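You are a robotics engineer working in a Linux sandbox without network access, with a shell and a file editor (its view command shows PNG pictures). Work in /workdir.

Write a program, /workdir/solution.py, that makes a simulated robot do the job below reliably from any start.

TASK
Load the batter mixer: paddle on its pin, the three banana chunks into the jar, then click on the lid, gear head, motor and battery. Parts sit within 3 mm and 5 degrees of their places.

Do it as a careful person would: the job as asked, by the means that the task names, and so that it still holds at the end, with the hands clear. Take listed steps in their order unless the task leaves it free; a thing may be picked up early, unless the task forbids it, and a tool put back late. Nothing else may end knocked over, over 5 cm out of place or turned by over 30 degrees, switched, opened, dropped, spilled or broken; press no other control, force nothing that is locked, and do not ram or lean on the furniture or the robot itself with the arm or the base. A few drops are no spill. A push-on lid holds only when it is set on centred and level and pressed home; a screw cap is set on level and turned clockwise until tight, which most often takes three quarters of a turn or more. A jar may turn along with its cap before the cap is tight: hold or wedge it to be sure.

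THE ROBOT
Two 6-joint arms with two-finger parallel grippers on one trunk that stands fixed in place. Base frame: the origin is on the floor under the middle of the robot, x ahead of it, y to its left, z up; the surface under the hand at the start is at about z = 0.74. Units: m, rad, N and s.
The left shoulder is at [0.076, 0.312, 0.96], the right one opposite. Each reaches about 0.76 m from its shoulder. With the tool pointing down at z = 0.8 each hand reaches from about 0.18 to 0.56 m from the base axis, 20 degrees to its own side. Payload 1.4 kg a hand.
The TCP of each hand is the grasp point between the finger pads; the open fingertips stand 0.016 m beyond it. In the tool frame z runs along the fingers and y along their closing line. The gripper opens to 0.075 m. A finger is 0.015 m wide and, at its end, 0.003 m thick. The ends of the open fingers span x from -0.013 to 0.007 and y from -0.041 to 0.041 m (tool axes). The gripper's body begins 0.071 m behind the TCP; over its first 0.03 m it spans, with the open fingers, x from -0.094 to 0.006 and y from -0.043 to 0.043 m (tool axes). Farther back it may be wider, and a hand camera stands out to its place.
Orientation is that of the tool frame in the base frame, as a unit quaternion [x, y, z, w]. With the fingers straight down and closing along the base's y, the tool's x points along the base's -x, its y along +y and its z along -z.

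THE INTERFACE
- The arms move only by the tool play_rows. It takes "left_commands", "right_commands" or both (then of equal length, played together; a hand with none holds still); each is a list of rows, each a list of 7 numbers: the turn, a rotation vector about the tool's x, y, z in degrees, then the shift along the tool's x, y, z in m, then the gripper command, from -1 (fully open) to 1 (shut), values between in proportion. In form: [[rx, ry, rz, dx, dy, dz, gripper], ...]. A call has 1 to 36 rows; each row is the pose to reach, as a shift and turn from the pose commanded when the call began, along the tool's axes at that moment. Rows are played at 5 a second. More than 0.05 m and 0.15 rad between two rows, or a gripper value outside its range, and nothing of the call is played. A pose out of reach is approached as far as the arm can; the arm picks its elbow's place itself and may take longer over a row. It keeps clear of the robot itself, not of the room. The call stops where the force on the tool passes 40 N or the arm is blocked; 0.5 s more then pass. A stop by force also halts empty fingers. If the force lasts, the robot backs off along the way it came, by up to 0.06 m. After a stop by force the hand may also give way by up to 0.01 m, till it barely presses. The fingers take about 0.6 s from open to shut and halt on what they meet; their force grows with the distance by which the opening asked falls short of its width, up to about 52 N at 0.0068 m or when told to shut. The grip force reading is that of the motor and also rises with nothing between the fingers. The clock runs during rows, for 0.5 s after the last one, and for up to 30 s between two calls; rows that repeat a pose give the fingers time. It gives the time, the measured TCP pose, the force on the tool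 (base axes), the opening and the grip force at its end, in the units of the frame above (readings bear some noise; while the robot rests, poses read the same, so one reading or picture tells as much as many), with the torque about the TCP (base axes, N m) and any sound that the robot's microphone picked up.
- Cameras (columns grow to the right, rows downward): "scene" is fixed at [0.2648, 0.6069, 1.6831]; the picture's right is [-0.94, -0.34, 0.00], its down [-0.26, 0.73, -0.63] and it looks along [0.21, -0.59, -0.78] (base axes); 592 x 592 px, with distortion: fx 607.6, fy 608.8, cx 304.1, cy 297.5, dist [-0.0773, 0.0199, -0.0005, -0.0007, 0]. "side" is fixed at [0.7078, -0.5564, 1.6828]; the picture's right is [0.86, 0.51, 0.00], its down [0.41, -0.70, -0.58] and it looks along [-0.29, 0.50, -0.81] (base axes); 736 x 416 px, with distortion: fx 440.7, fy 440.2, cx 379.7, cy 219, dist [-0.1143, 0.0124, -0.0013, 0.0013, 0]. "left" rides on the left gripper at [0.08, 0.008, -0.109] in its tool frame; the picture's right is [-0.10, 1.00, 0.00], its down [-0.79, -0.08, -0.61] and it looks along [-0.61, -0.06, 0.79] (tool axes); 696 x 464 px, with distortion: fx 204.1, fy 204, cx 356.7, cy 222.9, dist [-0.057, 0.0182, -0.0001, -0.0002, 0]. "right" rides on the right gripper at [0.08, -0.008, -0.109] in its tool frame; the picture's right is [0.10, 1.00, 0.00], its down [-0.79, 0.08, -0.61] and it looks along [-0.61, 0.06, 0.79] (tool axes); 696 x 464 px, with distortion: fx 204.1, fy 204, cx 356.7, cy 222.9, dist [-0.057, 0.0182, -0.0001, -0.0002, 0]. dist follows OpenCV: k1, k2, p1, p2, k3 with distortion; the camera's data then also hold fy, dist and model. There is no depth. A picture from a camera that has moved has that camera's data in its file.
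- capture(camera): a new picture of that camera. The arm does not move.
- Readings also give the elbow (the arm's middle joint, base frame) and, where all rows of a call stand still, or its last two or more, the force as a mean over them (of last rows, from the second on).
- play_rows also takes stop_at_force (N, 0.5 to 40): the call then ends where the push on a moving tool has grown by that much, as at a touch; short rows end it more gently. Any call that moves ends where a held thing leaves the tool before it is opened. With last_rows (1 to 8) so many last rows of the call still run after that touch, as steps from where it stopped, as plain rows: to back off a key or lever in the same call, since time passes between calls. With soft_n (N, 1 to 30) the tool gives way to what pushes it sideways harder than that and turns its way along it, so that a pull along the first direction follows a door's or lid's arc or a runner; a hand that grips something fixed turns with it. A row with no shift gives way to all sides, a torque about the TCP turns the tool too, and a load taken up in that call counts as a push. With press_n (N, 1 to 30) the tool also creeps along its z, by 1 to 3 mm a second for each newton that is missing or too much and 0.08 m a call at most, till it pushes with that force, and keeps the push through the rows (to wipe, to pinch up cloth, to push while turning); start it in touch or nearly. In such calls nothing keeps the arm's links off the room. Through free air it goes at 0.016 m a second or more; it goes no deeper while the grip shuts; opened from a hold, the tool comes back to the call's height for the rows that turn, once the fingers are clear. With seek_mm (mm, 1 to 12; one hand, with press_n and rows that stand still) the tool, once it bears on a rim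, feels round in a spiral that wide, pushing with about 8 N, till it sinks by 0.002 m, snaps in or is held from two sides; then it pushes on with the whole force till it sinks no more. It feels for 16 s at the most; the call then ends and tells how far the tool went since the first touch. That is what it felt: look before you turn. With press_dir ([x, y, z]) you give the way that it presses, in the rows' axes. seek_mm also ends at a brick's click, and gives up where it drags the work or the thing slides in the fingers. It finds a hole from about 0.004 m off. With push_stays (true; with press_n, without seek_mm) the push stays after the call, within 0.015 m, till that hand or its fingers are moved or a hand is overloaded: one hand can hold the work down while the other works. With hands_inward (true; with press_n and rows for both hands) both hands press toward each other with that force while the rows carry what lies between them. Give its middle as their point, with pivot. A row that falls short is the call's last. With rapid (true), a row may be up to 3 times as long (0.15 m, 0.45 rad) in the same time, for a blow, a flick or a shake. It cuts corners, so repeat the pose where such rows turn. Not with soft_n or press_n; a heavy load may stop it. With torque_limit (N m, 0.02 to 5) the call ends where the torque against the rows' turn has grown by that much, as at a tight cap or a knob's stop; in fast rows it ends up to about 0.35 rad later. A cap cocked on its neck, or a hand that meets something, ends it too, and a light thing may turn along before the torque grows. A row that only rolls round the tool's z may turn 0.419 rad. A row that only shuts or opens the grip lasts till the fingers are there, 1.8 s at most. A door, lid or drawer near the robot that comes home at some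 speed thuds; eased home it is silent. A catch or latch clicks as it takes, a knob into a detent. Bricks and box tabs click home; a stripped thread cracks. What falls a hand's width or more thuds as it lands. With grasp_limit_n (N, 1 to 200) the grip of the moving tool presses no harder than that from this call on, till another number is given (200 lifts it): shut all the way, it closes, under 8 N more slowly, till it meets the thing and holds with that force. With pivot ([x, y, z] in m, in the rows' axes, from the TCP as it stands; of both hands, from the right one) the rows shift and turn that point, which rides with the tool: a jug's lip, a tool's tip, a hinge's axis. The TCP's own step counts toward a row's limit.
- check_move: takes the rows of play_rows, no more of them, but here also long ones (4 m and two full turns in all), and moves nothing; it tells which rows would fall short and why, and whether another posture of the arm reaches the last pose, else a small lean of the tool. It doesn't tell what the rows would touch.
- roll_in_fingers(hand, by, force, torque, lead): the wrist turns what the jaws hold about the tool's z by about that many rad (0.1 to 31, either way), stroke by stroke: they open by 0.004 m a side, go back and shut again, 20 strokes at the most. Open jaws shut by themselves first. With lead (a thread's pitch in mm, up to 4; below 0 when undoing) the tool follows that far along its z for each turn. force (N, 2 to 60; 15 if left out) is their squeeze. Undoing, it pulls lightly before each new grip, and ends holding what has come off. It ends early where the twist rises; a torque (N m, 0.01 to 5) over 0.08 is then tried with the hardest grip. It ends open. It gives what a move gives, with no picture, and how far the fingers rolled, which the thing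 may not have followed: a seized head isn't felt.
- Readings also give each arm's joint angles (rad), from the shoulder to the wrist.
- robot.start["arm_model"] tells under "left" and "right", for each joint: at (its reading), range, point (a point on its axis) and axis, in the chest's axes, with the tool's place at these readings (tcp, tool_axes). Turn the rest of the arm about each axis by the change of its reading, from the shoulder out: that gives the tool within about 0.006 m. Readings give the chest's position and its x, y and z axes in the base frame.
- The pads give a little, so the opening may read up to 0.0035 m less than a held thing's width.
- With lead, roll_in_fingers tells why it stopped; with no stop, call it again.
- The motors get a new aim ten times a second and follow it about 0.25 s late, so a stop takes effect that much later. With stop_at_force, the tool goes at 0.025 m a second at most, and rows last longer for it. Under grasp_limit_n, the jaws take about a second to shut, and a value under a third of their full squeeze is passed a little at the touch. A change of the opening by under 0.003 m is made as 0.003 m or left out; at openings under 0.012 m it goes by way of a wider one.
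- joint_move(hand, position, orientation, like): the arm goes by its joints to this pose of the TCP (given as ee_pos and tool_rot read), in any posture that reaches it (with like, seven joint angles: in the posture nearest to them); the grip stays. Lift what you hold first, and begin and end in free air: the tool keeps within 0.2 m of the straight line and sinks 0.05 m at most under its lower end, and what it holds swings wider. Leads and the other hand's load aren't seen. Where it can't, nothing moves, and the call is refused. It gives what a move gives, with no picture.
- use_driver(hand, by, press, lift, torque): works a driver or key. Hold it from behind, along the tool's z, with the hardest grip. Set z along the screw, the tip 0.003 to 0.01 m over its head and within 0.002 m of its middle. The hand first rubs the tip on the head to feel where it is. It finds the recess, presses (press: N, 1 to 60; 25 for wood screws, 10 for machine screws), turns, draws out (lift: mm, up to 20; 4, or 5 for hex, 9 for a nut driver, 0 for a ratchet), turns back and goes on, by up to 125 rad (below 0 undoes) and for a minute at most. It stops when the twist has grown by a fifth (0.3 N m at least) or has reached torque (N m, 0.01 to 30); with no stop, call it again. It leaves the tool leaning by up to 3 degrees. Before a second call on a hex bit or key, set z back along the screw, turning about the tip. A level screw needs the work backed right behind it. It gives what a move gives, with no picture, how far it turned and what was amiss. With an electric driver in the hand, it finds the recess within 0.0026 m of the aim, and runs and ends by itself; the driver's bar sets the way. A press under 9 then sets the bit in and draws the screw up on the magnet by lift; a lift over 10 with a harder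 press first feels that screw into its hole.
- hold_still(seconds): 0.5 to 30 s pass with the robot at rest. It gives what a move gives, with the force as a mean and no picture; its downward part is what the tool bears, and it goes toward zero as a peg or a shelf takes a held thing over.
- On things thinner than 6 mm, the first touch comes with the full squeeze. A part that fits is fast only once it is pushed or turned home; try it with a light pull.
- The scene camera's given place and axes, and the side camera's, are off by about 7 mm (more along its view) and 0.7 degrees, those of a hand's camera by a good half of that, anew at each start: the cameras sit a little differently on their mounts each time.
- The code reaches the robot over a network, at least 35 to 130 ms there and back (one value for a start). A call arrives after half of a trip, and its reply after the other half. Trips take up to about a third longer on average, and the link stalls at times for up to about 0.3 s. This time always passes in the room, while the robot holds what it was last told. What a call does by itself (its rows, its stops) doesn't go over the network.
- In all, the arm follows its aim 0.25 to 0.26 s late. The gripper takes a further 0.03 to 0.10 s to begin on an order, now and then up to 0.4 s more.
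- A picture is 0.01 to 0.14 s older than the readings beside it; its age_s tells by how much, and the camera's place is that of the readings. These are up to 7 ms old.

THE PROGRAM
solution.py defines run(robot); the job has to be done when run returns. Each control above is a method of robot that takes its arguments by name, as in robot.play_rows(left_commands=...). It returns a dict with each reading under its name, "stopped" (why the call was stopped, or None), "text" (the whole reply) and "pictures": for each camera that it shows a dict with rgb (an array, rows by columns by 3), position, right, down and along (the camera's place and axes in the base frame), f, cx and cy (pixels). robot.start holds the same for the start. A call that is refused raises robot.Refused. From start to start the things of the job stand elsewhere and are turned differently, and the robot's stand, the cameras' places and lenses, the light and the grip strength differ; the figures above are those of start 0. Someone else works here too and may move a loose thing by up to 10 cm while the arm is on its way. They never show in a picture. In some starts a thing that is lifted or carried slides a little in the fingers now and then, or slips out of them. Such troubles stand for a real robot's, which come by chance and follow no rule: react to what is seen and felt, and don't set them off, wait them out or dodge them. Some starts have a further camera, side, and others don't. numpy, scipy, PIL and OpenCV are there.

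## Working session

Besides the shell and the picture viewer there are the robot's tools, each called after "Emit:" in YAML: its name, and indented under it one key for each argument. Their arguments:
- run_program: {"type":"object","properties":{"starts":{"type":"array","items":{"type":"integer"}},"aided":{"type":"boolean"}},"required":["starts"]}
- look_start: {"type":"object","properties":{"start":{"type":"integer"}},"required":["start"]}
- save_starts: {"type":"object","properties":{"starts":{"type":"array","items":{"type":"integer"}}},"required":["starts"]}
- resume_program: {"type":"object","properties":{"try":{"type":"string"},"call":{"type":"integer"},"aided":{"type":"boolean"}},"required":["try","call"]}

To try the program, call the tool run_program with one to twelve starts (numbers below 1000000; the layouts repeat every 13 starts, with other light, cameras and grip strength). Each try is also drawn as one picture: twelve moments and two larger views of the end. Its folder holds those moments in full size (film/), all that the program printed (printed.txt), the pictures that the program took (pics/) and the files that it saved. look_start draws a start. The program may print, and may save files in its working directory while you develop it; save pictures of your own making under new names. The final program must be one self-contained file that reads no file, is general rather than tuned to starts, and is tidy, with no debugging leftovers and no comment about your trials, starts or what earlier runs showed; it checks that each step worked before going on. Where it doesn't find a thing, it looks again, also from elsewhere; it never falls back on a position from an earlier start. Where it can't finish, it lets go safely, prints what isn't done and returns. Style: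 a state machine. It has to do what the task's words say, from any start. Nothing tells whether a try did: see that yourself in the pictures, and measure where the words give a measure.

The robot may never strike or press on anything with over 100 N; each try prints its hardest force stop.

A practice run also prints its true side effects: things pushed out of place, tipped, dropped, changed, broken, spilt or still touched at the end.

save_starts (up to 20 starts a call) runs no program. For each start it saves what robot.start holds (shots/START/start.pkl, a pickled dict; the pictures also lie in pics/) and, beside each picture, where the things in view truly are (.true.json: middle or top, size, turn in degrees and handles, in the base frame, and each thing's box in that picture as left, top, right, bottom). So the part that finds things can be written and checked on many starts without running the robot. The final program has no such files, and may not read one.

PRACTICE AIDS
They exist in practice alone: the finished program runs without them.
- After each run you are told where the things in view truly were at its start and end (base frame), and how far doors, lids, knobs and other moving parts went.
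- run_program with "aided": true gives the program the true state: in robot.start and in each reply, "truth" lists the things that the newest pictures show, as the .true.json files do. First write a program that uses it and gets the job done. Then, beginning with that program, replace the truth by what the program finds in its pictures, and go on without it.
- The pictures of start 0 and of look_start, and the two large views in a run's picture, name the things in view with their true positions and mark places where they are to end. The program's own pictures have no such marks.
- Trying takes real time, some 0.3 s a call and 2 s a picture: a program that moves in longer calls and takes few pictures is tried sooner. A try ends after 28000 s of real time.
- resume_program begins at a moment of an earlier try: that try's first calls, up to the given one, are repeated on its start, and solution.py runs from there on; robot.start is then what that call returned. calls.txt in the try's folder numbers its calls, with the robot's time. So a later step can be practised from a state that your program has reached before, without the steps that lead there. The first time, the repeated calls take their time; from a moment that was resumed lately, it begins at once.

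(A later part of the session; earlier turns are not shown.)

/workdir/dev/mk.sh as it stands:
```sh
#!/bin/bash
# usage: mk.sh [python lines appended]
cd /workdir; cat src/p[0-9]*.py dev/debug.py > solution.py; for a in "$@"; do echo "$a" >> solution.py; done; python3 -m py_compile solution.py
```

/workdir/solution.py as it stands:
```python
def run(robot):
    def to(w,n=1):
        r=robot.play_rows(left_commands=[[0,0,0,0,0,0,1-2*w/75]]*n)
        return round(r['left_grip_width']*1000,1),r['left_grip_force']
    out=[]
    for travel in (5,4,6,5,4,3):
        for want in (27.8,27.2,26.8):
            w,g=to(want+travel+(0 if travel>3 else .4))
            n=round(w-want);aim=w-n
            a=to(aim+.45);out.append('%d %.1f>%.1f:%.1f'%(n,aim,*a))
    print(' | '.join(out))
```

```bash
cd /workdir && tail -n +301 src/p6_task.py
```

```text
                print("A chunk that went down over the jar lies nowhere outside it.")
                self.unproven -= 1
                return self.next_step()
            self.fallen.add(kind)
            self.phantoms = []
            raise Setback(f"no {kind.name if self.jar else 'jar'} in sight")
        self.thing = min(self.loose(kind), key=lambda thing: thing.middle()[0])
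        return self.approach

    def approach(self):
        scene, thing, kind = self.scene, self.thing, self.thing.kind
        self.approaches += 1
        self.pick = Planner(scene, thing).pick(unlike=[T for setbacks, T in self.tried.items() if setbacks < self.setbacks])
        if self.handle and not self.jar_shifted and (self.pick is None or self.pick.cost > CRAMPED):
            return self.make_room
        if self.pick is None or self.approaches > MOST_APPROACHES:
            self.dismiss(thing)
            raise Setback(f"no way to take up the {kind.name}")
        arm = self.arm = self.arms[self.pick.side]
        goal = self.tried[self.setbacks] = thing.pose() @ self.pick.grasp
        middle, axis = thing.middle(), thing.pose()[:3, 2]
        self.park(self.helper)
        arm.set_opening(self.pick.opening)
        self.travel_to(arm, stand_off(goal))
        picture = self.look(arm.side, thing)
        self.thing = scene.find_again([picture], thing, kind in self.fallen)
        if self.thing is None and self.setbacks > 2 and scene.refit(picture, thing, TRACKED):
            self.thing = thing
        if self.thing is None:
            self.dismiss(thing)
            raise Setback(f"the {kind.name} is not where it was")
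        if (np.linalg.norm(self.thing.middle() - middle) > 12 * MM or angle_between(self.thing.pose()[:3, 2], axis) > 12 * DEG
                or np.linalg.norm((arm.pose() - stand_off(goal))[:3, 3]) > 18 * MM):
            return self.approach
        pick = Planner(scene, self.thing).pick(arm.side, goal)
        if pick is None or pick.cost > self.pick.cost + 1:
            return self.approach
        self.pick = pick
        return self.grasp

    def make_room(self):
        """Shift the mixer a little by its topmost part, where it bars the way to the next one."""
        shift = jar_shift(self.scene, self.thing, CRAMPED)
        if shift is None:
            self.handle = None
            return self.approach
        self.pick, self.arm = self.handle, self.arms[self.handle.side]
        self.park(self.helper)
        self.arm.set_opening(OPENING)
        self.travel_to(self.arm, stand_off(self.jar.pose() @ self.pick.grasp))
        self.check_jar([self.look(self.arm.side)])
        self.thing = self.jar
        self.reach_for(self.jar)
        place, self.jar_shifted = shifted(self.jar.pose(), shift), True
        self.close_on(self.jar)
        self.arm.weight = JAR.weight
        self.arm.go(lifted(self.arm.pose(), 10 * MM))
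        self.lower_to(place)
        self.check_jar([self.body.picture(self.arm.side)])
        return self.choose

    def grasp(self):
        scene, arm, thing, kind = self.scene, self.arm, self.thing, self.thing.kind
        self.reach_for(thing)
        self.origin = thing.pose()
        if kind is PADDLE and self.origin[2, 2] > 0.9 and not scene.one(PEG):
            scene.add(Thing(PEG, self.origin))
        self.close_on(thing)
        arm.weight = kind.weight
        arm.go(lifted(arm.pose(), lift_height(kind)))
        self.check_hold(self.body.picture(arm.side))
        return self.carry

    def carry(self):
        if self.thing.kind is CHUNK:
            return self.drop
        goal = None if self.pick.staged else Planner(self.scene, self.thing).seat_pose(self.arm.side)
        if goal is None:
            return self.stage
        self.travel_to(self.arm, lifted(goal, clear_height(self.thing.kind)))
        return self.align

    def stage(self):
        self.set_down()
        self.fallen.add(self.thing.kind)
        return self.approach

    def drop(self):
        scene, arm, chunk = self.scene, self.arm, self.thing
        goal = drop_pose(scene, arm.side, chunk, self.drops)
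        if goal is None:
            return self.stage
        place = inverse(self.jar.pose()) @ goal @ chunk.local
        self.travel_to(arm, lifted(goal, 65 * MM))
        pictures = self.both_pictures()
        self.check_hold(pictures[0])
        if self.check_jar(pictures) > 10 * MM:
            return self.drop
        before, goal = self.jar_contents(pictures[1]), self.jar.pose() @ place @ inverse(chunk.local)
        arm.go(lifted(goal, 35 * MM), tolerance=1.5 * MM)
        arm.go(goal, tolerance=1.5 * MM)
        if not self.holds():
            raise Setback("the chunk has left the fingers")
        self.drops.append(apply(inverse(self.jar.pose()), chunk.middle()))
        self.let_go(2 * CHUNK.grip_radius + 8 * MM)
        scene.remove(chunk)
        arm.go(lifted(goal, 65 * MM))
        change = self.jar_contents(self.body.picture(self.helper.side)) - before
        if np.mean(abs(change - np.median(change)) > 0.1) > 0.05:
            return self.next_step()
        self.fallen.add(CHUNK)
        self.unproven += 1
        return self.choose

    def align(self):
        scene, arm, kind = self.scene, self.arm, self.thing.kind
        pictures = self.both_pictures()
        self.check_hold(pictures[0])
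        if self.check_jar(pictures) > 15 * MM or self.offset()[2] > 12 * DEG:
            self.park(self.helper)
            return self.carry
        entry = apply(self.seat(), UP * kind.travel)
        postures = [arm.line(self.tool_for(foot))[-1] for foot in (entry, self.seat()[:3, 3])] + [arm.joints]
        view = vantage(scene, self.helper.side, entry, postures, entry - pictures[0].frame.pose()[:3, 3],
                       26 if kind is PADDLE else 14)
        if view is not None:
            self.helper.set_opening(OPENING)
            self.travel(self.helper, view)
        foot = apply(self.seat(), UP * (clear_height(kind) - 5 * MM))
        arm.go(self.tool_for(foot), foot, 1.5 * MM)
        self.misses = 0
        return self.aim

    def aim(self):
        """Hold the thing just over its seat; after a miss, a little nearer or farther than it looks right."""
        arm = self.arm
        allowance = rz(bearing(arm.side, self.jar.middle()))[:, 0] * ALLOWANCES[self.misses] * MM
        for attempt in range(8):
            goal = shifted(self.hover(HOVER + (3 * MM if attempt == 0 else 0)), allowance)
            wanted, T = goal @ self.thing.local, self.thing.pose()
            way_down, miss = jacobian(arm.side, arm.joints, T[:3, 3])[:3, 1], (T - wanted)[:3, 3]
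            miss -= way_down * miss[2] / way_down[2]
            if attempt > 1 and np.linalg.norm(miss) < 0.8 * MM and angle_between(T[:3, 2], wanted[:3, 2]) < 1.5 * DEG:
                break
            arm.go(goal, wanted[:3, 3], 0.5 * MM if attempt else 1 * MM)
            if self.measure() > 15 * MM:
                raise Setback("the jar has been moved")
        return self.insert

    def insert(self):
        arm, kind = self.arm, self.thing.kind
        self.body.clicks, height, halts = 0, self.offset()[1], 0
        for _ in range(9):
            if height < kind.travel - 3 * MM or halts == 3:
                break
            arm.nudge(np.eye(6)[1] * 0.55 * DEG)
            before, height = height, self.offset()[1]
            halts = halts + 1 if before - height < 0.5 * MM and height < kind.travel + 2 * MM else 0
        if height > kind.travel - 2 * MM and kind is not BATTERY:
            self.misses += 1
            if self.misses == len(ALLOWANCES):
                raise Setback(f"the {kind.name} does not find its way in")
            arm.glide(arm.joints - np.eye(6)[1] * 0.8 * DEG, 3)
            return self.aim
        self.home = sunk(arm.side, arm.joints, self.thing.pose()[:3, 3], -UP * height)
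        arm.glide(self.home, 2 + int(abs(height) / (2.5 * MM)))
        arm.push(self.home, self.seat()[:3, 3], [1, 1])
        self.measure()
        aside, height, _ = self.offset()
        if aside > (2.3 * MM if height > kind.travel - 3 * MM else 4 * MM):
            raise Setback(f"the {kind.name} did not go in")
        return self.press

    def press(self):
        arm, kind, point = self.arm, self.thing.kind, self.seat()[:3, 3]
        for force in (3,) if kind is PADDLE else PRESSES:
            arm.push(self.home, point, [force - 2, force, force, force, min(force, HELD_PRESS), min(force, HELD_PRESS)])
            if self.body.clicks:
                break
        arm.weight = 0
        arm.push(self.home, point, min(force, HELD_PRESS) * np.array([0.7, 0.4, 0.2, 0.1, 0.04, 0.04]))
        if self.body.clicks:
            return self.release
        self.measure(1)
        if kind is PADDLE and self.offset()[1] < kind.travel / 2:
            return self.release
        if kind is not PADDLE and self.regrips < 2 and self.offset()[1] < kind.travel:
            return self.regrip
        arm.weight, self.regrips = kind.weight, 0
        raise Setback(f"the {kind.name} did not go home")

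    def regrip(self):
        """Let a part that has not clicked, or has slipped, settle on its seat, and take hold of it anew."""
        thing, kind, grasp = self.thing, self.thing.kind, inverse(self.thing.local)
        self.regrips += 1
        self.let_go(kind.opening)
        if not self.check_seat(0 if kind is PADDLE else kind.travel / 2, 4 * MM):
            self.scene.remove(thing)
            self.fallen.add(kind)
            raise Setback(f"the {kind.name} does not lie on its seat")
        T = thing.pose()
        self.arm.go(pose(turn_between(T[:3, 2], UP) @ T[:3, :3], T[:3, 3]) @ grasp, tolerance=0.7 * MM)
        self.close_on(thing)
        self.measure(1)
        self.misses = 0
        return self.insert

    def release(self):
        if self.body.clicks:
            self.handle = self.pick._replace(grasp=inverse(self.jar.pose()) @ self.tool_for(self.seat()[:3, 3]))
        self.let_go(self.thing.kind.opening)
        self.back_off()
        return self.inspect

    def inspect(self):
        """A part is home if it has clicked, or if it has no catch and shows in its place."""
        thing, seen = self.thing, self.check_seat(0, 2 * MM)
        if not (self.body.clicks or (seen and np.hypot(*self.offset()[:2]) < 6 * MM)):
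            raise Setback(f"the {thing.kind.name} does not sit in its place")
        self.scene.join(thing)
        self.next_step()
        self.park(self.helper, self.arm)
        return self.choose

    def recover(self):
        """Get clear of whatever went wrong, and look everything over again."""
        scene, arm, thing = self.scene, self.arm, self.thing
        if scene.board is None:
            return self.survey
        if self.setbacks > 1:
            self.fallen.update(self.steps[:1])
        known = thing in scene.things()
        aside = self.offset()[0] if known and self.jar and thing is not self.jar else np.inf
        clicked = self.body.clicks and aside < 6 * MM
        if known and thing.parent is arm.tool:
            if clicked or thing is self.jar:
                self.let_go(OPENING)
            elif not self.holds():
                if aside < 12 * MM and thing.kind is not CHUNK:
                    return self.regrip
                self.unproven += thing.kind is CHUNK and aside < JAR.shape.radius + 30 * MM
                self.fallen.add(thing.kind)
                scene.remove(thing)
                arm.weight = 0
        self.get_clear()
        self.park(self.helper, arm)
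        if clicked:
            return self.inspect
        pictures = self.both_pictures()
        for each in self.loose(*SEARCH_ORDER):
            fits = [scene.refit(picture, each) for picture in pictures
                    if np.linalg.norm(each.middle() - picture.frame.pose()[:3, 3]) < SIGHT]
            if 0 in fits and not any(fits) and not scene.find_again(pictures, each):
                scene.remove(each)
        self.gather(pictures, SEARCH_ORDER)
        self.search(SEARCH_ORDER)
        if not self.holds():
            return self.choose
        self.check_hold(self.body.picture(arm.side))
        return self.stage if self.setbacks % 3 == 0 or not self.jar else self.carry

    def finish(self):
        self.park(self.helper, self.arm)
        self.check_jar(self.both_pictures())
        print("The mixer is loaded and put together.")

    def give_up(self):
        print("Not done: " + (", ".join(kind.name for kind in self.steps) or "the last look at the mixer"))
        self.get_clear()
        if self.holds():
            self.set_down()
        self.park(self.helper, self.arm)


def run(robot):
    Job(robot).run()
```

```bash
cd /workdir && dev/mk.sh && wc -l solution.py
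```

```text
2278 solution.py
```

Emit:
run_program:
  starts: [21,24,25,201,202,203,204,205,206,207,208,209]
  aided: true

```text
start 21: the program ran to its end; ended at 625 s after 434 calls; force stops 0; side effects: none; picture: runs/037_start21/film.png
truly, at the start (base frame, m): mixer jar middle [0.497, -0.138, 0.804], turned 178.0 degrees; mixing paddle middle [0.49, 0.1, 0.8], turned -15.0 degrees; banana chunk middle [0.49, 0.256, 0.772], turned -90.0 degrees; banana chunk middle [0.485, 0.197, 0.772], turned -40.0 degrees; banana chunk middle [0.539, 0.222, 0.772], turned 10.0 degrees; splash lid middle [0.465, -0.384, 0.771], turned -90.0 degrees; gear head middle [0.435, -0.548, 0.77], turned -140.0 degrees; motor unit middle [0.621, -0.1, 0.777], turned 78.0 degrees; battery pack middle [0.637, -0.389, 0.772], turned -40.0 degrees; banana saucer middle [0.505, 0.225, 0.76], turned -90.0 degrees
truly, at the end (base frame, m): mixer jar middle [0.498, -0.138, 0.804], turned 178.0 degrees; mixing paddle middle [0.497, -0.139, 0.827], turned -32.0 degrees; banana chunk middle [0.478, -0.16, 0.794], turned -16.0 degrees; banana chunk middle [0.522, -0.131, 0.793], turned -41.0 degrees; banana chunk middle [0.499, -0.111, 0.794], turned -53.0 degrees; splash lid middle [0.498, -0.138, 0.864], turned -56.0 degrees; gear head middle [0.498, -0.138, 0.888], turned -45.0 degrees; motor unit middle [0.498, -0.138, 0.942], turned 108.0 degrees; battery pack middle [0.498, -0.138, 0.994], turned -20.0 degrees; banana saucer middle [0.505, 0.225, 0.76], turned -90.0 degrees; mixer board middle [0.52, -0.1, 0.762], turned -90.0 degrees
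The mixer is loaded and put together.
left to do 0 calls 434 real 1300

start 24: the program ran to its end; ended at 640 s after 463 calls; force stops 0; side effects: none; picture: runs/037_start24/film.png
truly, at the start (base frame, m): mixer jar middle [0.582, -0.118, 0.804], turned -120.0 degrees; mixing paddle middle [0.484, 0.118, 0.8], turned -12.0 degrees; banana chunk middle [0.477, 0.274, 0.772], turned -87.0 degrees; banana chunk middle [0.474, 0.215, 0.772], turned -37.0 degrees; banana chunk middle [0.527, 0.243, 0.772], turned 13.0 degrees; splash lid middle [0.473, -0.284, 0.771], turned 92.0 degrees; gear head middle [0.578, -0.389, 0.776], turned -176.0 degrees; motor unit middle [0.574, -0.259, 0.777], turned -141.0 degrees; battery pack middle [0.467, -0.404, 0.772], turned 94.0 degrees; banana saucer middle [0.493, 0.244, 0.76], turned -87.0 degrees
truly, at the end (base frame, m): mixer jar middle [0.583, -0.118, 0.804], turned -120.0 degrees; mixing paddle middle [0.584, -0.119, 0.827], turned -31.0 degrees; banana chunk middle [0.607, -0.109, 0.794], turned 142.0 degrees; banana chunk middle [0.556, -0.129, 0.793], turned -107.0 degrees; banana chunk middle [0.577, -0.092, 0.794], turned -40.0 degrees; splash lid middle [0.583, -0.118, 0.864], turned 112.0 degrees; gear head middle [0.583, -0.118, 0.888], turned -135.0 degrees; motor unit middle [0.583, -0.118, 0.942], turned 128.0 degrees; battery pack middle [0.583, -0.118, 0.994], turned 133.0 degrees; banana saucer middle [0.493, 0.244, 0.76], turned -87.0 degrees; mixer board middle [0.523, -0.08, 0.762], turned -87.0 degrees
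The mixer is loaded and put together.
left to do 0 calls 463 real 1313

start 25: the program ran to its end; ended at 598 s after 453 calls; force stops 0; side effects: none; picture: runs/037_start25/film.png
truly, at the start (base frame, m): mixer jar middle [0.54, 0.091, 0.804], turned -46.0 degrees; mixing paddle middle [0.484, 0.254, 0.8], turned -16.0 degrees; banana chunk middle [0.486, 0.41, 0.772], turned -91.0 degrees; banana chunk middle [0.48, 0.351, 0.772], turned -41.0 degrees; banana chunk middle [0.534, 0.376, 0.772], turned 9.0 degrees; splash lid middle [0.431, -0.26, 0.771], turned -171.0 degrees; gear head middle [0.567, -0.223, 0.776], turned -138.0 degrees; motor unit middle [0.597, -0.125, 0.777], turned -47.0 degrees; battery pack middle [0.539, -0.365, 0.772], turned -174.0 degrees; banana saucer middle [0.5, 0.379, 0.76], turned -91.0 degrees
truly, at the end (base frame, m): mixer jar middle [0.54, 0.092, 0.804], turned -46.0 degrees; mixing paddle middle [0.54, 0.092, 0.827], turned -79.0 degrees; banana chunk middle [0.568, 0.086, 0.793], turned -66.0 degrees; banana chunk middle [0.517, 0.108, 0.793], turned -88.0 degrees; banana chunk middle [0.524, 0.064, 0.793], turned -56.0 degrees; splash lid middle [0.54, 0.092, 0.864], turned -139.0 degrees; gear head middle [0.54, 0.092, 0.888], turned -107.0 degrees; motor unit middle [0.54, 0.092, 0.942], turned -144.0 degrees; battery pack middle [0.54, 0.092, 0.994], turned -144.0 degrees; banana saucer middle [0.501, 0.379, 0.76], turned -91.0 degrees; mixer board middle [0.511, 0.054, 0.762], turned -91.0 degrees
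The mixer is loaded and put together.
left to do 0 calls 453 real 1228

start 201: the program ran to its end; ended at 702 s after 461 calls; force stops 0; side effects: none; picture: runs/037_start201/film.png
truly, at the start (base frame, m): mixer jar middle [0.528, 0.062, 0.804], turned -162.0 degrees; mixing paddle middle [0.54, 0.25, 0.8], turned -15.0 degrees; banana chunk middle [0.54, 0.406, 0.772], turned -90.0 degrees; banana chunk middle [0.535, 0.347, 0.772], turned -40.0 degrees; banana chunk middle [0.589, 0.372, 0.772], turned 10.0 degrees; splash lid middle [0.571, -0.191, 0.771], turned -69.0 degrees; gear head middle [0.495, -0.346, 0.776], turned -90.0 degrees; motor unit middle [0.665, 0.045, 0.777], turned 9.0 degrees; battery pack middle [0.571, -0.351, 0.772], turned -1.0 degrees; banana saucer middle [0.555, 0.375, 0.76], turned -90.0 degrees; mixer board middle [0.57, 0.05, 0.762], turned -90.0 degrees
truly, at the end (base frame, m): mixer jar middle [0.5, 0.029, 0.804], turned -162.0 degrees; mixing paddle middle [0.5, 0.028, 0.827], turned -68.0 degrees; banana chunk middle [0.477, 0.034, 0.793], turned 165.0 degrees; banana chunk middle [0.513, 0.048, 0.793], turned -170.0 degrees; banana chunk middle [0.527, 0.018, 0.794], turned -29.0 degrees; splash lid middle [0.5, 0.029, 0.864], turned -39.0 degrees; gear head middle [0.5, 0.029, 0.888], turned -39.0 degrees; motor unit middle [0.5, 0.029, 0.942], turned 84.0 degrees; battery pack middle [0.5, 0.029, 0.994], turned 67.0 degrees; banana saucer middle [0.555, 0.375, 0.76], turned -90.0 degrees; mixer board middle [0.57, 0.05, 0.762], turned -90.0 degrees
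Setback: the right arm stopped in row 6 (right hand): the held thing left the tool; the commanded pose is now the measured one
The mixer is loaded and put together.
left to do 0 calls 461 real 1375

start 202: the program ran to its end; ended at 563 s after 399 calls; force stops 0; side effects: none; picture: runs/037_start202/film.png
truly, at the start (base frame, m): mixer jar middle [0.546, 0.055, 0.804], turned 118.0 degrees; mixing paddle middle [0.48, 0.26, 0.8], turned -12.0 degrees; banana chunk middle [0.473, 0.415, 0.772], turned -87.0 degrees; banana chunk middle [0.471, 0.356, 0.772], turned -37.0 degrees; banana chunk middle [0.524, 0.384, 0.772], turned 13.0 degrees; splash lid middle [0.477, -0.225, 0.771], turned -87.0 degrees; gear head middle [0.494, -0.353, 0.776], turned -44.0 degrees; motor unit middle [0.589, -0.079, 0.777], turned 133.0 degrees; battery pack middle [0.611, -0.174, 0.772], turned -55.0 degrees; banana saucer middle [0.489, 0.385, 0.76], turned -87.0 degrees
truly, at the end (base frame, m): mixer jar middle [0.546, 0.056, 0.804], turned 118.0 degrees; mixing paddle middle [0.546, 0.056, 0.827], turned -56.0 degrees; banana chunk middle [0.538, 0.029, 0.794], turned -29.0 degrees; banana chunk middle [0.518, 0.053, 0.794], turned -33.0 degrees; banana chunk middle [0.573, 0.06, 0.794], turned -133.0 degrees; splash lid middle [0.546, 0.056, 0.864], turned -65.0 degrees; gear head middle [0.546, 0.056, 0.888], turned -2.0 degrees; motor unit middle [0.546, 0.056, 0.942], turned 162.0 degrees; battery pack middle [0.546, 0.056, 0.994], turned -33.0 degrees; banana saucer middle [0.49, 0.385, 0.76], turned -87.0 degrees; mixer board middle [0.519, 0.061, 0.762], turned -87.0 degrees
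The mixer is loaded and put together.
left to do 0 calls 399 real 1097

start 203: the program ran to its end; ended at 694 s after 485 calls; force stops 0; side effects: none; picture: runs/037_start203/film.png
truly, at the start (base frame, m): mixer jar middle [0.497, -0.138, 0.804], turned 178.0 degrees; mixing paddle middle [0.49, 0.1, 0.8], turned -15.0 degrees; banana chunk middle [0.49, 0.256, 0.772], turned -90.0 degrees; banana chunk middle [0.485, 0.197, 0.772], turned -40.0 degrees; banana chunk middle [0.539, 0.222, 0.772], turned 10.0 degrees; splash lid middle [0.465, -0.384, 0.771], turned -90.0 degrees; gear head middle [0.435, -0.548, 0.77], turned -140.0 degrees; motor unit middle [0.621, -0.1, 0.777], turned 78.0 degrees; battery pack middle [0.637, -0.389, 0.772], turned -40.0 degrees; mixer board middle [0.52, -0.1, 0.762], turned -90.0 degrees; banana saucer middle [0.505, 0.225, 0.76], turned -90.0 degrees
truly, at the end (base frame, m): mixer jar middle [0.449, -0.127, 0.804], turned 179.0 degrees; mixing paddle middle [0.449, -0.127, 0.827], turned -45.0 degrees; banana chunk middle [0.449, -0.155, 0.794], turned -55.0 degrees; banana chunk middle [0.425, -0.136, 0.794], turned -50.0 degrees; banana chunk middle [0.476, -0.123, 0.794], turned -160.0 degrees; splash lid middle [0.449, -0.127, 0.864], turned -57.0 degrees; gear head middle [0.449, -0.127, 0.888], turned -38.0 degrees; motor unit middle [0.449, -0.127, 0.942], turned 122.0 degrees; battery pack middle [0.449, -0.127, 0.994], turned -10.0 degrees; banana saucer middle [0.505, 0.225, 0.76], turned -90.0 degrees; mixer board middle [0.52, -0.1, 0.762], turned -90.0 degrees
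Setback: the banana chunk is not between the fingers
The mixer is loaded and put together.
left to do 0 calls 485 real 1377

start 204: the program ran to its end; ended at 588 s after 443 calls; force stops 0; side effects: none; picture: runs/037_start204/film.png
truly, at the start (base frame, m): mixer jar middle [0.506, -0.036, 0.804], turned -117.0 degrees; mixing paddle middle [0.485, 0.147, 0.8], turned -16.0 degrees; banana chunk middle [0.489, 0.303, 0.772], turned -91.0 degrees; banana chunk middle [0.483, 0.245, 0.772], turned -41.0 degrees; banana chunk middle [0.537, 0.268, 0.772], turned 9.0 degrees; splash lid middle [0.448, -0.336, 0.771], turned -91.0 degrees; gear head middle [0.607, -0.423, 0.776], turned -174.0 degrees; motor unit middle [0.502, -0.162, 0.777], turned -155.0 degrees; battery pack middle [0.565, -0.313, 0.772], turned -133.0 degrees; banana saucer middle [0.503, 0.272, 0.76], turned -91.0 degrees
truly, at the end (base frame, m): mixer jar middle [0.506, -0.036, 0.804], turned -117.0 degrees; mixing paddle middle [0.506, -0.036, 0.827], turned -39.0 degrees; banana chunk middle [0.5, -0.061, 0.794], turned -34.0 degrees; banana chunk middle [0.481, -0.016, 0.802], turned -79.0 degrees; banana chunk middle [0.534, -0.031, 0.793], turned 9.0 degrees; splash lid middle [0.506, -0.036, 0.864], turned -60.0 degrees; gear head middle [0.506, -0.036, 0.888], turned -133.0 degrees; motor unit middle [0.506, -0.036, 0.942], turned 6.0 degrees; battery pack middle [0.506, -0.036, 0.995], turned -103.0 degrees; banana saucer middle [0.503, 0.272, 0.76], turned -91.0 degrees; mixer board middle [0.51, -0.053, 0.762], turned -91.0 degrees
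The mixer is loaded and put together.
left to do 0 calls 443 real 1154

start 205: the program ran to its end; ended at 641 s after 517 calls; force stops 0; side effects: none; picture: runs/037_start205/film.png
truly, at the start (base frame, m): mixer jar middle [0.557, 0.056, 0.804], turned 25.0 degrees; mixing paddle middle [0.532, 0.197, 0.8], turned -17.0 degrees; banana chunk middle [0.537, 0.353, 0.772], turned -92.0 degrees; banana chunk middle [0.53, 0.294, 0.772], turned -42.0 degrees; banana chunk middle [0.585, 0.317, 0.772], turned 8.0 degrees; splash lid middle [0.507, -0.304, 0.771], turned 26.0 degrees; gear head middle [0.65, -0.362, 0.776], turned -29.0 degrees; motor unit middle [0.531, -0.16, 0.777], turned -166.0 degrees; battery pack middle [0.527, -0.473, 0.763], turned -54.0 degrees; banana saucer middle [0.551, 0.321, 0.76], turned -92.0 degrees
truly, at the end (base frame, m): mixer jar middle [0.559, 0.056, 0.804], turned 25.0 degrees; mixing paddle middle [0.559, 0.057, 0.827], turned -37.0 degrees; banana chunk middle [0.583, 0.062, 0.793], turned -142.0 degrees; banana chunk middle [0.527, 0.06, 0.798], turned -70.0 degrees; banana chunk middle [0.571, 0.03, 0.799], turned -37.0 degrees; splash lid middle [0.559, 0.056, 0.864], turned 65.0 degrees; gear head middle [0.559, 0.056, 0.888], turned 10.0 degrees; motor unit middle [0.559, 0.056, 0.942], turned 149.0 degrees; battery pack middle [0.559, 0.056, 0.994], turned -162.0 degrees; banana saucer middle [0.551, 0.321, 0.76], turned -92.0 degrees; mixer board middle [0.554, -0.004, 0.762], turned -92.0 degrees
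The mixer is loaded and put together.
left to do 0 calls 517 real 1356

start 206: the program ran to its end; ended at 579 s after 404 calls; force stops 0; side effects: none; picture: runs/037_start206/film.png
truly, at the start (base frame, m): mixer jar middle [0.582, -0.118, 0.804], turned -120.0 degrees; mixing paddle middle [0.484, 0.118, 0.8], turned -12.0 degrees; banana chunk middle [0.477, 0.274, 0.772], turned -87.0 degrees; banana chunk middle [0.474, 0.215, 0.772], turned -37.0 degrees; banana chunk middle [0.527, 0.243, 0.772], turned 13.0 degrees; splash lid middle [0.473, -0.284, 0.771], turned 92.0 degrees; gear head middle [0.578, -0.389, 0.776], turned -176.0 degrees; motor unit middle [0.574, -0.259, 0.777], turned -141.0 degrees; battery pack middle [0.467, -0.404, 0.772], turned 94.0 degrees; banana saucer middle [0.493, 0.244, 0.76], turned -87.0 degrees
truly, at the end (base frame, m): mixer jar middle [0.583, -0.118, 0.804], turned -120.0 degrees; mixing paddle middle [0.583, -0.118, 0.827], turned -30.0 degrees; banana chunk middle [0.555, -0.123, 0.794], turned 143.0 degrees; banana chunk middle [0.604, -0.099, 0.794], turned 155.0 degrees; banana chunk middle [0.592, -0.146, 0.794], turned -132.0 degrees; splash lid middle [0.583, -0.118, 0.864], turned 114.0 degrees; gear head middle [0.583, -0.118, 0.888], turned -117.0 degrees; motor unit middle [0.583, -0.118, 0.942], turned 112.0 degrees; battery pack middle [0.583, -0.118, 0.994], turned 124.0 degrees; banana saucer middle [0.493, 0.244, 0.76], turned -87.0 degrees; mixer board middle [0.523, -0.08, 0.762], turned -87.0 degrees
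Setback: the right arm stopped in row 9 (right hand): the held thing left the tool; the commanded pose is now the measured one
The mixer is loaded and put together.
left to do 0 calls 404 real 1145

start 207: the program ran to its end; ended at 625 s after 449 calls; force stops 0; side effects: none; picture: runs/037_start207/film.png
truly, at the start (base frame, m): mixer jar middle [0.54, 0.091, 0.804], turned -46.0 degrees; mixing paddle middle [0.484, 0.254, 0.8], turned -16.0 degrees; banana chunk middle [0.486, 0.41, 0.772], turned -91.0 degrees; banana chunk middle [0.48, 0.351, 0.772], turned -41.0 degrees; banana chunk middle [0.534, 0.376, 0.772], turned 9.0 degrees; splash lid middle [0.431, -0.26, 0.771], turned -171.0 degrees; gear head middle [0.567, -0.223, 0.776], turned -138.0 degrees; motor unit middle [0.597, -0.125, 0.777], turned -47.0 degrees; battery pack middle [0.539, -0.365, 0.772], turned -174.0 degrees; banana saucer middle [0.5, 0.379, 0.76], turned -91.0 degrees
truly, at the end (base frame, m): mixer jar middle [0.54, 0.091, 0.804], turned -46.0 degrees; mixing paddle middle [0.54, 0.092, 0.827], turned -68.0 degrees; banana chunk middle [0.565, 0.082, 0.798], turned -91.0 degrees; banana chunk middle [0.516, 0.085, 0.794], turned -47.0 degrees; banana chunk middle [0.552, 0.116, 0.794], turned -69.0 degrees; splash lid middle [0.54, 0.091, 0.864], turned -140.0 degrees; gear head middle [0.54, 0.091, 0.888], turned -108.0 degrees; motor unit middle [0.54, 0.091, 0.942], turned -149.0 degrees; battery pack middle [0.54, 0.091, 0.994], turned -142.0 degrees; banana saucer middle [0.501, 0.379, 0.76], turned -91.0 degrees; mixer board middle [0.511, 0.054, 0.762], turned -91.0 degrees
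The mixer is loaded and put together.
left to do 0 calls 449 real 1275

start 208: the program ran to its end; ended at 604 s after 437 calls; force stops 0; side effects: none; picture: runs/037_start208/film.png
truly, at the start (base frame, m): mixer jar middle [0.564, 0.035, 0.804], turned 48.0 degrees; mixing paddle middle [0.529, 0.207, 0.8], turned -15.0 degrees; banana chunk middle [0.528, 0.363, 0.772], turned -90.0 degrees; banana chunk middle [0.524, 0.304, 0.772], turned -40.0 degrees; banana chunk middle [0.578, 0.33, 0.772], turned 10.0 degrees; splash lid middle [0.508, -0.277, 0.771], turned -90.0 degrees; gear head middle [0.497, -0.394, 0.776], turned -120.0 degrees; motor unit middle [0.679, -0.1, 0.777], turned 9.0 degrees; battery pack middle [0.504, -0.121, 0.772], turned -42.0 degrees; mixer board middle [0.561, 0.007, 0.762], turned -90.0 degrees; banana saucer middle [0.544, 0.332, 0.76], turned -90.0 degrees
truly, at the end (base frame, m): mixer jar middle [0.564, 0.035, 0.804], turned 48.0 degrees; mixing paddle middle [0.564, 0.035, 0.827], turned -26.0 degrees; banana chunk middle [0.57, 0.064, 0.794], turned -100.0 degrees; banana chunk middle [0.576, 0.009, 0.794], turned -26.0 degrees; banana chunk middle [0.533, 0.035, 0.799], turned -26.0 degrees; splash lid middle [0.564, 0.035, 0.864], turned -64.0 degrees; gear head middle [0.564, 0.035, 0.888], turned -72.0 degrees; motor unit middle [0.564, 0.035, 0.942], turned 154.0 degrees; battery pack middle [0.564, 0.035, 0.994], turned -35.0 degrees; banana saucer middle [0.544, 0.332, 0.76], turned -90.0 degrees; mixer board middle [0.561, 0.007, 0.762], turned -90.0 degrees
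The mixer is loaded and put together.
left to do 0 calls 437 real 1232

start 209: the program ran to its end; ended at 604 s after 455 calls; force stops 0; side effects: none; picture: runs/037_start209/film.png
truly, at the start (base frame, m): mixer jar middle [0.54, 0.006, 0.804], turned 0.0 degrees; mixing paddle middle [0.492, 0.187, 0.8], turned -16.0 degrees; banana chunk middle [0.494, 0.343, 0.772], turned -91.0 degrees; banana chunk middle [0.488, 0.285, 0.772], turned -41.0 degrees; banana chunk middle [0.543, 0.309, 0.772], turned 9.0 degrees; splash lid middle [0.46, -0.296, 0.771], turned -91.0 degrees; gear head middle [0.49, -0.434, 0.776], turned 25.0 degrees; motor unit middle [0.592, -0.184, 0.777], turned 142.0 degrees; battery pack middle [0.591, -0.367, 0.772], turned 159.0 degrees; banana saucer middle [0.509, 0.312, 0.76], turned -91.0 degrees; mixer board middle [0.519, -0.013, 0.762], turned -91.0 degrees
truly, at the end (base frame, m): mixer jar middle [0.54, 0.006, 0.804], turned 0.0 degrees; mixing paddle middle [0.541, 0.006, 0.827], turned 2.0 degrees; banana chunk middle [0.561, 0.025, 0.794], turned -174.0 degrees; banana chunk middle [0.519, 0.024, 0.793], turned -40.0 degrees; banana chunk middle [0.561, -0.012, 0.793], turned -151.0 degrees; splash lid middle [0.54, 0.006, 0.864], turned -62.0 degrees; gear head middle [0.54, 0.006, 0.888], turned 74.0 degrees; motor unit middle [0.54, 0.006, 0.942], turned -3.0 degrees; battery pack middle [0.54, 0.006, 0.994], turned -159.0 degrees; banana saucer middle [0.509, 0.312, 0.76], turned -91.0 degrees; mixer board middle [0.519, -0.013, 0.762], turned -91.0 degrees
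The mixer is loaded and put together.
left to do 0 calls 455 real 1257
```

```bash
cd /workdir && for s in 201 203 206; do echo "=== $s"; grep -n -B14 -A22 '!!' runs/037_start$s/log.txt | cut -c1-220; done; grep -c make_room runs/037_*/log.txt
```

```text
=== 201
386-     pick right c0.3 th65 sk0 h45 staged=False q[25.8 62.2 69.5 63.3 69.1 53. ]
387-  pic76 #287 right 
388-     battery FAIL 0.00 e[0.6 5.5 0.6] tl1/0 
389-     jar ok 0.61 e[ 2.1 -0.3 28. ] tl0/0 
390-     find motor 0.92 e[ 3.6 -1.8 -0.7] tl91/90
391-     pick right c0.4 th70 sk0 h45 staged=False q[26.8 61.4 68.4 63.2 73.7 50.6]
392-== grasp motor #287 t=452 real=908
393-     settle 4 calls [-0.6  0.2 -0.6] lag [-0.   0.1 -0.6 -0.6  0.1 -0. ]
394-  pic77 #293 right 
395-     motor ok 0.77 e[ 3.7 -1.8 -0.7] tl91/90 
396-  pic78 #296 right 
397-     hold q0.79 slid 0.3mm 0.6deg w46.2 
398-== carry motor #296 t=465 real=926
399-   #297 r n36 F[1.5 0.4 0.3] w0.0 g34.7  stopped in row 6 (right hand): the held thing left the tool; the commanded pose is now the measured one
400:  !!  the right arm stopped in row 6 (right hand): the held thing left the tool; the commanded pose is now the measured one
401-== recover motor #297 t=469 real=936
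402-  pic79 #301 right 
403-  pic80 #302 left 
404-     jar ok 0.59 e[ 1.7  3.4 28.3] tl0/0 
405-     jar ok 0.66 e[ 1.6  5.5 28.5] tl0/0 
406-     find motor 0.83 e[1.1 4.3 1. ] tl90/90
407-== choose motor #302 t=475 real=946
408-== approach motor #302 t=475 real=946
409-     pick left c4.7 th130 sk-0 h22 staged=True q[ 45.7  34.9 120.  -11.7 105.1  19.3]
410-  pic81 #307 left 
411-     jar ok 0.59 e[ 1.4  6.3 28.3] tl0/0 
412-     find motor 0.85 e[2.2 4.1 0.9] tl90/90
413-     pick left c4.8 th135 sk-0 h22 staged=True q[ 46.7  34.7 124.9 -21.5 107.6  18.6]
414-== grasp motor #307 t=495 real=983
415-     settle 1 calls [-0.2  0.4 -1.3] lag [-0.1  0.1 -0.3  0.7 -0.4 -0.1]
416-  pic82 #310 left 
417-     motor ok 0.63 e[2.1 4.9 0.9] tl90/90 
418-     settle 2 calls [-0.8  0.5 -2.1] lag [-0.1  0.  -0.3  1.1  0.9 -0.2]
419-  pic83 #314 left 
420-     motor ok 0.69 e[2.5 5.4 0.9] tl89/90 
421-  pic84 #317 left 
422-     hold q0.72 slid 1.0mm 0.2deg w46.2 
=== 203
128-     pick right c0.0 th50 sk0 h23 staged=False q[48.4 65.8 61.3  2.2 88.1 -0.2]
129-  pic29 #105 right 
130-     find banana chunk 0.60 e[ 3.9 -7.4 -0.3] tl1/0
131-     pick right c0.0 th50 sk0 h23 staged=False q[48.4 66.3 60.2  3.4 88.4 -0.7]
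132-== grasp banana chunk #105 t=132 real=284
133-     settle 4 calls [-0.8  0.5 -1.1] lag [-0.1  0.1 -0.1  0.  -1.   0. ]
134-  pic30 #111 right 
135-     banana chunk ok 0.47 e[  1.9 -10.3   0.6] tl1/0 
136-     settle 1 calls [ 0.9  0.4 -0.1] lag [-0.2  0.1 -0.1 -1.  -0.2  0. ]
137-  pic31 #114 right 
138-     banana chunk ok 0.35 e[ 1.1 -9.4  0.5] tl2/0 
139-     settle 3 calls [-0.   0.9 -0.5] lag [-0.1  0.  -0.  -0.9 -0.8  0. ]
140-  pic32 #119 right 
141-     banana chunk FAIL 0.35 e[ 1.1 -9.4  0.5] tl2/0 
142:  !!  the banana chunk is not between the fingers
143-== recover banana chunk #119 t=147 real=304
144-  pic33 #122 right 
145-  pic34 #123 left 
146-     jar ok 0.61 e[-4.8 -6.8  8.1] tl1/0 
147-     gear head FAIL 0.46 e[-16.   -6.2   1. ] tl22/23 
148-     find gear head 0.65 e[-16.9  -5.8  -0.3] tl22/23
149-     banana chunk ok 0.78 e[ 0.5 -5.9  0.7] tl2/0 
150-== choose banana chunk #123 t=154 real=315
151-== approach banana chunk #123 t=154 real=315
152-     pick left c0.0 th45 sk0 h23 staged=False q[ 15.5  30.4 125.8 -19.2  94.6   5.6]
153-  pic35 #127 left 
154-     jar ok 0.63 e[-3.3 -7.3  8.2] tl1/0 
155-     find banana chunk 0.81 e[ 1.  -4.4  0.3] tl1/0
156-     pick left c0.1 th50 sk0 h23 staged=False q[ 15.6  30.6 131.1 -30.3  95.1   4.5]
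157-== grasp banana chunk #127 t=161 real=324
158-     settle 2 calls [-0.2  0.1  0.5] lag [ 0.   0.1 -0.3  0.8 -0.1  0. ]
159-  pic36 #131 left 
160-     banana chunk ok 0.53 e[-0.1 -4.   0.4] tl0/0 
161-     pinch [(28.1, 0.3), (28.1, 0.3), (27.1, 1.4), (27.1, 0.4), (25.7, 5.7), (25.7, 6.1)]
162-  pic37 #142 left 
163-     hold q0.68 slid 1.2mm 0.2deg w25.7 
164-== carry banana chunk #142 t=178 real=355
=== 206
227-== approach gear head #186 t=271 real=524
228-     pick right c0.1 th50 sk0 h21 staged=False q[ -7.5  45.  105.3 -19.6  99.5   8.2]
229-  pic48 #189 right 
230-     jar ok 0.66 e[ 5.  -1.4 13.1] tl0/0 
231-     find gear head 0.84 e[ 6.8 -1.1 -0.6] tl0/0
232-     pick right c0.1 th50 sk0 h21 staged=False q[ -7.5  44.9 105.6 -19.8  99.5   8.3]
233-== grasp gear head #189 t=275 real=530
234-     settle 11 calls [-0.3 -0.8 -0.2] lag [-0.   0.3 -0.2  0.7  0.7  0.1]
235-  pic49 #202 right 
236-     gear head ok 0.86 e[ 6.2 -0.8 -0.7] tl0/0 
237-  pic50 #205 right 
238-     hold q0.84 slid 0.5mm 0.9deg w50.8 
239-== carry gear head #205 t=293 real=552
240-   #206 r n25 F[-0.9 -0.1 -0.4] w0.0 g36.1  stopped in row 9 (right hand): the held thing left the tool; the commanded pose is now the measured one
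241:  !!  the right arm stopped in row 9 (right hand): the held thing left the tool; the commanded pose is now the measured one
242-== recover gear head #206 t=297 real=559
243-  pic51 #210 right 
244-  pic52 #211 left 
245-     jar ok 0.63 e[ 4.9 -2.2 13.1] tl0/0 
246-     find gear head 0.87 e[ 6.5 -2.3 -0.4] tl0/0
247-== choose gear head #211 t=302 real=570
248-== approach gear head #211 t=302 real=570
249-     pick right c0.3 th35 sk0 h24 staged=False q[  0.2  51.7  80.6  16.5 106.7  25.5]
250-  pic53 #214 right 
251-     jar ok 0.69 e[ 5.8 -2.2 13.2] tl0/0 
252-     find gear head 0.82 e[ 7.  -2.4 -0.2] tl0/0
253-     pick right c0.3 th35 sk-0 h24 staged=False q[  0.1  51.8  80.4  16.5 106.6  25.6]
254-== grasp gear head #214 t=311 real=581
255-     settle 4 calls [ 0.2 -0.5 -0.9] lag [ 0.   0.3 -0.2  1.   0.9  0.5]
256-  pic54 #220 right 
257-     gear head ok 0.70 e[ 6.8 -2.4 -0.2] tl0/0 
258-  pic55 #223 right 
259-     hold q0.78 slid 0.3mm 0.3deg w50.4 
260-== carry gear head #223 t=322 real=598
261-== align gear head #224 t=329 real=608
262-  pic56 #225 right TRUE d[-5. -2.] foot156 tilt1 jar[0.583, -0.118, 0.804]
263-  pic57 #226 left TRUE d[-5. -2.] foot156 tilt1 jar[0.583, -0.118, 0.804]
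runs/037_start201/log.txt:1
runs/037_start202/log.txt:0
runs/037_start203/log.txt:1
runs/037_start204/log.txt:0
runs/037_start205/log.txt:0
runs/037_start206/log.txt:0
runs/037_start207/log.txt:0
runs/037_start208/log.txt:0
runs/037_start209/log.txt:0
runs/037_start21/log.txt:0
runs/037_start24/log.txt:0
runs/037_start25/log.txt:0
```

```bash
cd /workdir && cat dev/c2.py; cat dev/r2.py; grep -h pinch runs/037_*/log.txt | cut -c1-200
```

```text
from rp import *
for f in sorted(glob.glob('/workdir/runs/03[0-4]_*/calls.pkl')):
    C=pickle.load(open(f,'rb'));seq=[];out=[]
    for c in C:
        k=c['k'];h=k.get('hand') or [s for s in SIDES if s+'_commands' in k][0];r=c['r']
        if h+'_commands' not in k: continue
        g=k[h+'_commands'][-1][6];ask=(1-g)/2*75
        if 20<ask<33.5 and c['state'] in('grasp',) and len(k[h+'_commands'])==1:
            seq.append('%.1f>%.1f:%.1f'%(ask,r[h+'_grip_width']*1000,r[h+'_grip_force']) if ask<28.5 else '(%.1f>%.1f)'%(ask,r[h+'_grip_width']*1000))
        elif seq: out.append(' '.join(seq)+' =%.1f'%r[h+'_grip_force']);seq=[]
    print(f.split('/')[3],' | '.join(out))
from rp import *
for d in sys.argv[1:]:
  for f in sorted(glob.glob(f'/workdir/runs/{d}_*/pics.pkl')):
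    P=pickle.load(open(f,'rb'));last={}
    for i,e in enumerate(P):
        S=e['before'];held=[x[1] for x in S['frames'] if x[0]=='Thing' and x[2] is not None]
        for t in e['truth']:
            k=TRUE.get(t['name'])
            if k in(None,CHUNK): continue
            c=np.array(t['centre'])
            if k.name in held or c[2]>.82: last.pop(k,None);continue
            if k in last and np.linalg.norm(c-last[k])>.008: print(f.split('/')[3],i,e['state'],k.name,(last[k]*1000).round(),'->',(c*1000).round())
            last[k]=c
     pinch [(27.9, 1.2), (27.9, 1.3), (27.5, 2.5), (27.5, 2.2)]
     pinch [(27.5, 0.8), (27.5, 0.6), (26.8, 1.9), (26.8, 1.9)]
     pinch [(26.8, 1.4), (28.2, 2.2), (28.2, 1.4)]
     pinch [(28.1, 1.7), (28.1, 1.8)]
     pinch [(28.3, 1.1), (28.3, 0.8), (27.5, 1.5), (27.5, 2.3)]
     pinch [(27.7, 1.2), (27.7, 1.7)]
     pinch [(28.1, 0.3), (28.1, 0.3), (27.1, 1.4), (27.1, 0.4), (25.7, 5.7), (25.7, 6.1)]
     pinch [(28.1, 1.4), (28.1, 1.3), (26.1, 4.8), (26.4, 5.0)]
     pinch [(28.4, 0.7), (28.4, 1.1), (27.7, 2.1), (27.7, 1.8), (27.7, 1.9), (27.7, 2.2)]
     pinch [(27.5, 0.3), (27.5, 1.1), (27.0, 2.4), (27.0, 3.1)]
     pinch [(28.1, 1.1), (28.1, 1.4), (27.5, 2.4), (27.5, 2.2)]
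     pinch [(27.5, 2.4), (27.5, 2.2), (27.5, 2.6), (27.8, 1.2), (27.8, 1.6), (27.3, 3.0), (27.3, 3.1)]
     pinch [(27.9, 0.1), (27.9, 0.1), (27.2, 1.4), (27.2, 1.4), (26.7, 2.5), (26.7, 2.9), (26.7, 2.3), (26.7, 3.2)]
     pinch [(27.9, 1.2), (27.9, 1.2), (27.3, 2.7), (27.3, 2.6), (27.3, 2.7), (27.3, 2.5)]
     pinch [(28.3, 0.3), (28.3, 0.2), (27.7, 1.7), (27.7, 1.8)]
     pinch [(28.1, 0.9), (28.1, 0.3), (27.5, 2.1), (27.5, 2.4), (27.5, 2.7), (27.5, 2.0)]
     pinch [(27.7, 1.6), (27.7, 0.9), (27.1, 2.4), (27.1, 2.4)]
     pinch [(28.1, 1.0), (28.1, 0.5), (27.5, 2.3), (27.5, 2.8)]
     pinch [(28.1, 1.5), (28.1, 1.5)]
     pinch [(28.1, 0.7), (28.1, 0.5), (27.4, 1.8), (27.4, 1.5)]
     pinch [(28.5, 0.3), (28.5, 0.2), (27.8, 1.0), (27.8, 1.3), (27.0, 2.6), (27.0, 2.4)]
     pinch [(28.2, 0.8), (28.2, 0.6), (27.3, 1.6), (27.3, 1.8)]
     pinch [(27.3, 1.8), (27.3, 1.7), (27.6, 1.8), (27.6, 2.2)]
     pinch [(27.6, 2.2), (27.6, 1.5), (28.2, 1.5), (28.2, 1.7)]
     pinch [(27.8, 0.8), (27.8, 0.9), (27.0, 1.4), (27.0, 1.1), (26.5, 2.8), (26.5, 1.8), (26.5, 2.1), (26.5, 2.2)]
     pinch [(26.5, 1.8), (26.5, 2.1), (26.5, 2.2), (26.5, 2.4), (27.8, 2.2), (27.8, 1.7)]
     pinch [(28.1, 1.3), (28.1, 0.8), (27.3, 1.9), (27.3, 1.7), (27.3, 2.3), (27.3, 1.4)]
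     pinch [(28.1, 1.8), (28.1, 1.5)]
     pinch [(28.1, 1.4), (28.1, 0.9), (27.4, 2.4), (27.4, 2.4), (27.4, 2.0), (27.4, 2.2)]
     pinch [(28.7, 0.5), (28.7, 0.7), (28.1, 1.8), (28.1, 1.8)]
     pinch [(28.0, 1.8), (28.0, 1.8)]
     pinch [(28.0, 0.2), (28.0, 0.2), (27.4, 1.8), (27.4, 1.6)]
     pinch [(28.6, 1.0), (28.6, 0.3), (28.0, 2.4), (28.0, 2.1), (28.0, 2.4), (28.0, 1.8)]
     pinch [(28.1, 1.9), (28.1, 1.7)]
     pinch [(28.1, 1.7), (28.1, 1.5), (28.2, 0.9), (28.2, 0.7), (27.5, 1.8), (27.5, 1.8)]
     pinch [(27.5, 1.8), (27.5, 1.8), (27.5, 1.7), (28.6, 0.3), (28.6, 0.1), (27.8, 1.2), (27.8, 2.1)]
```

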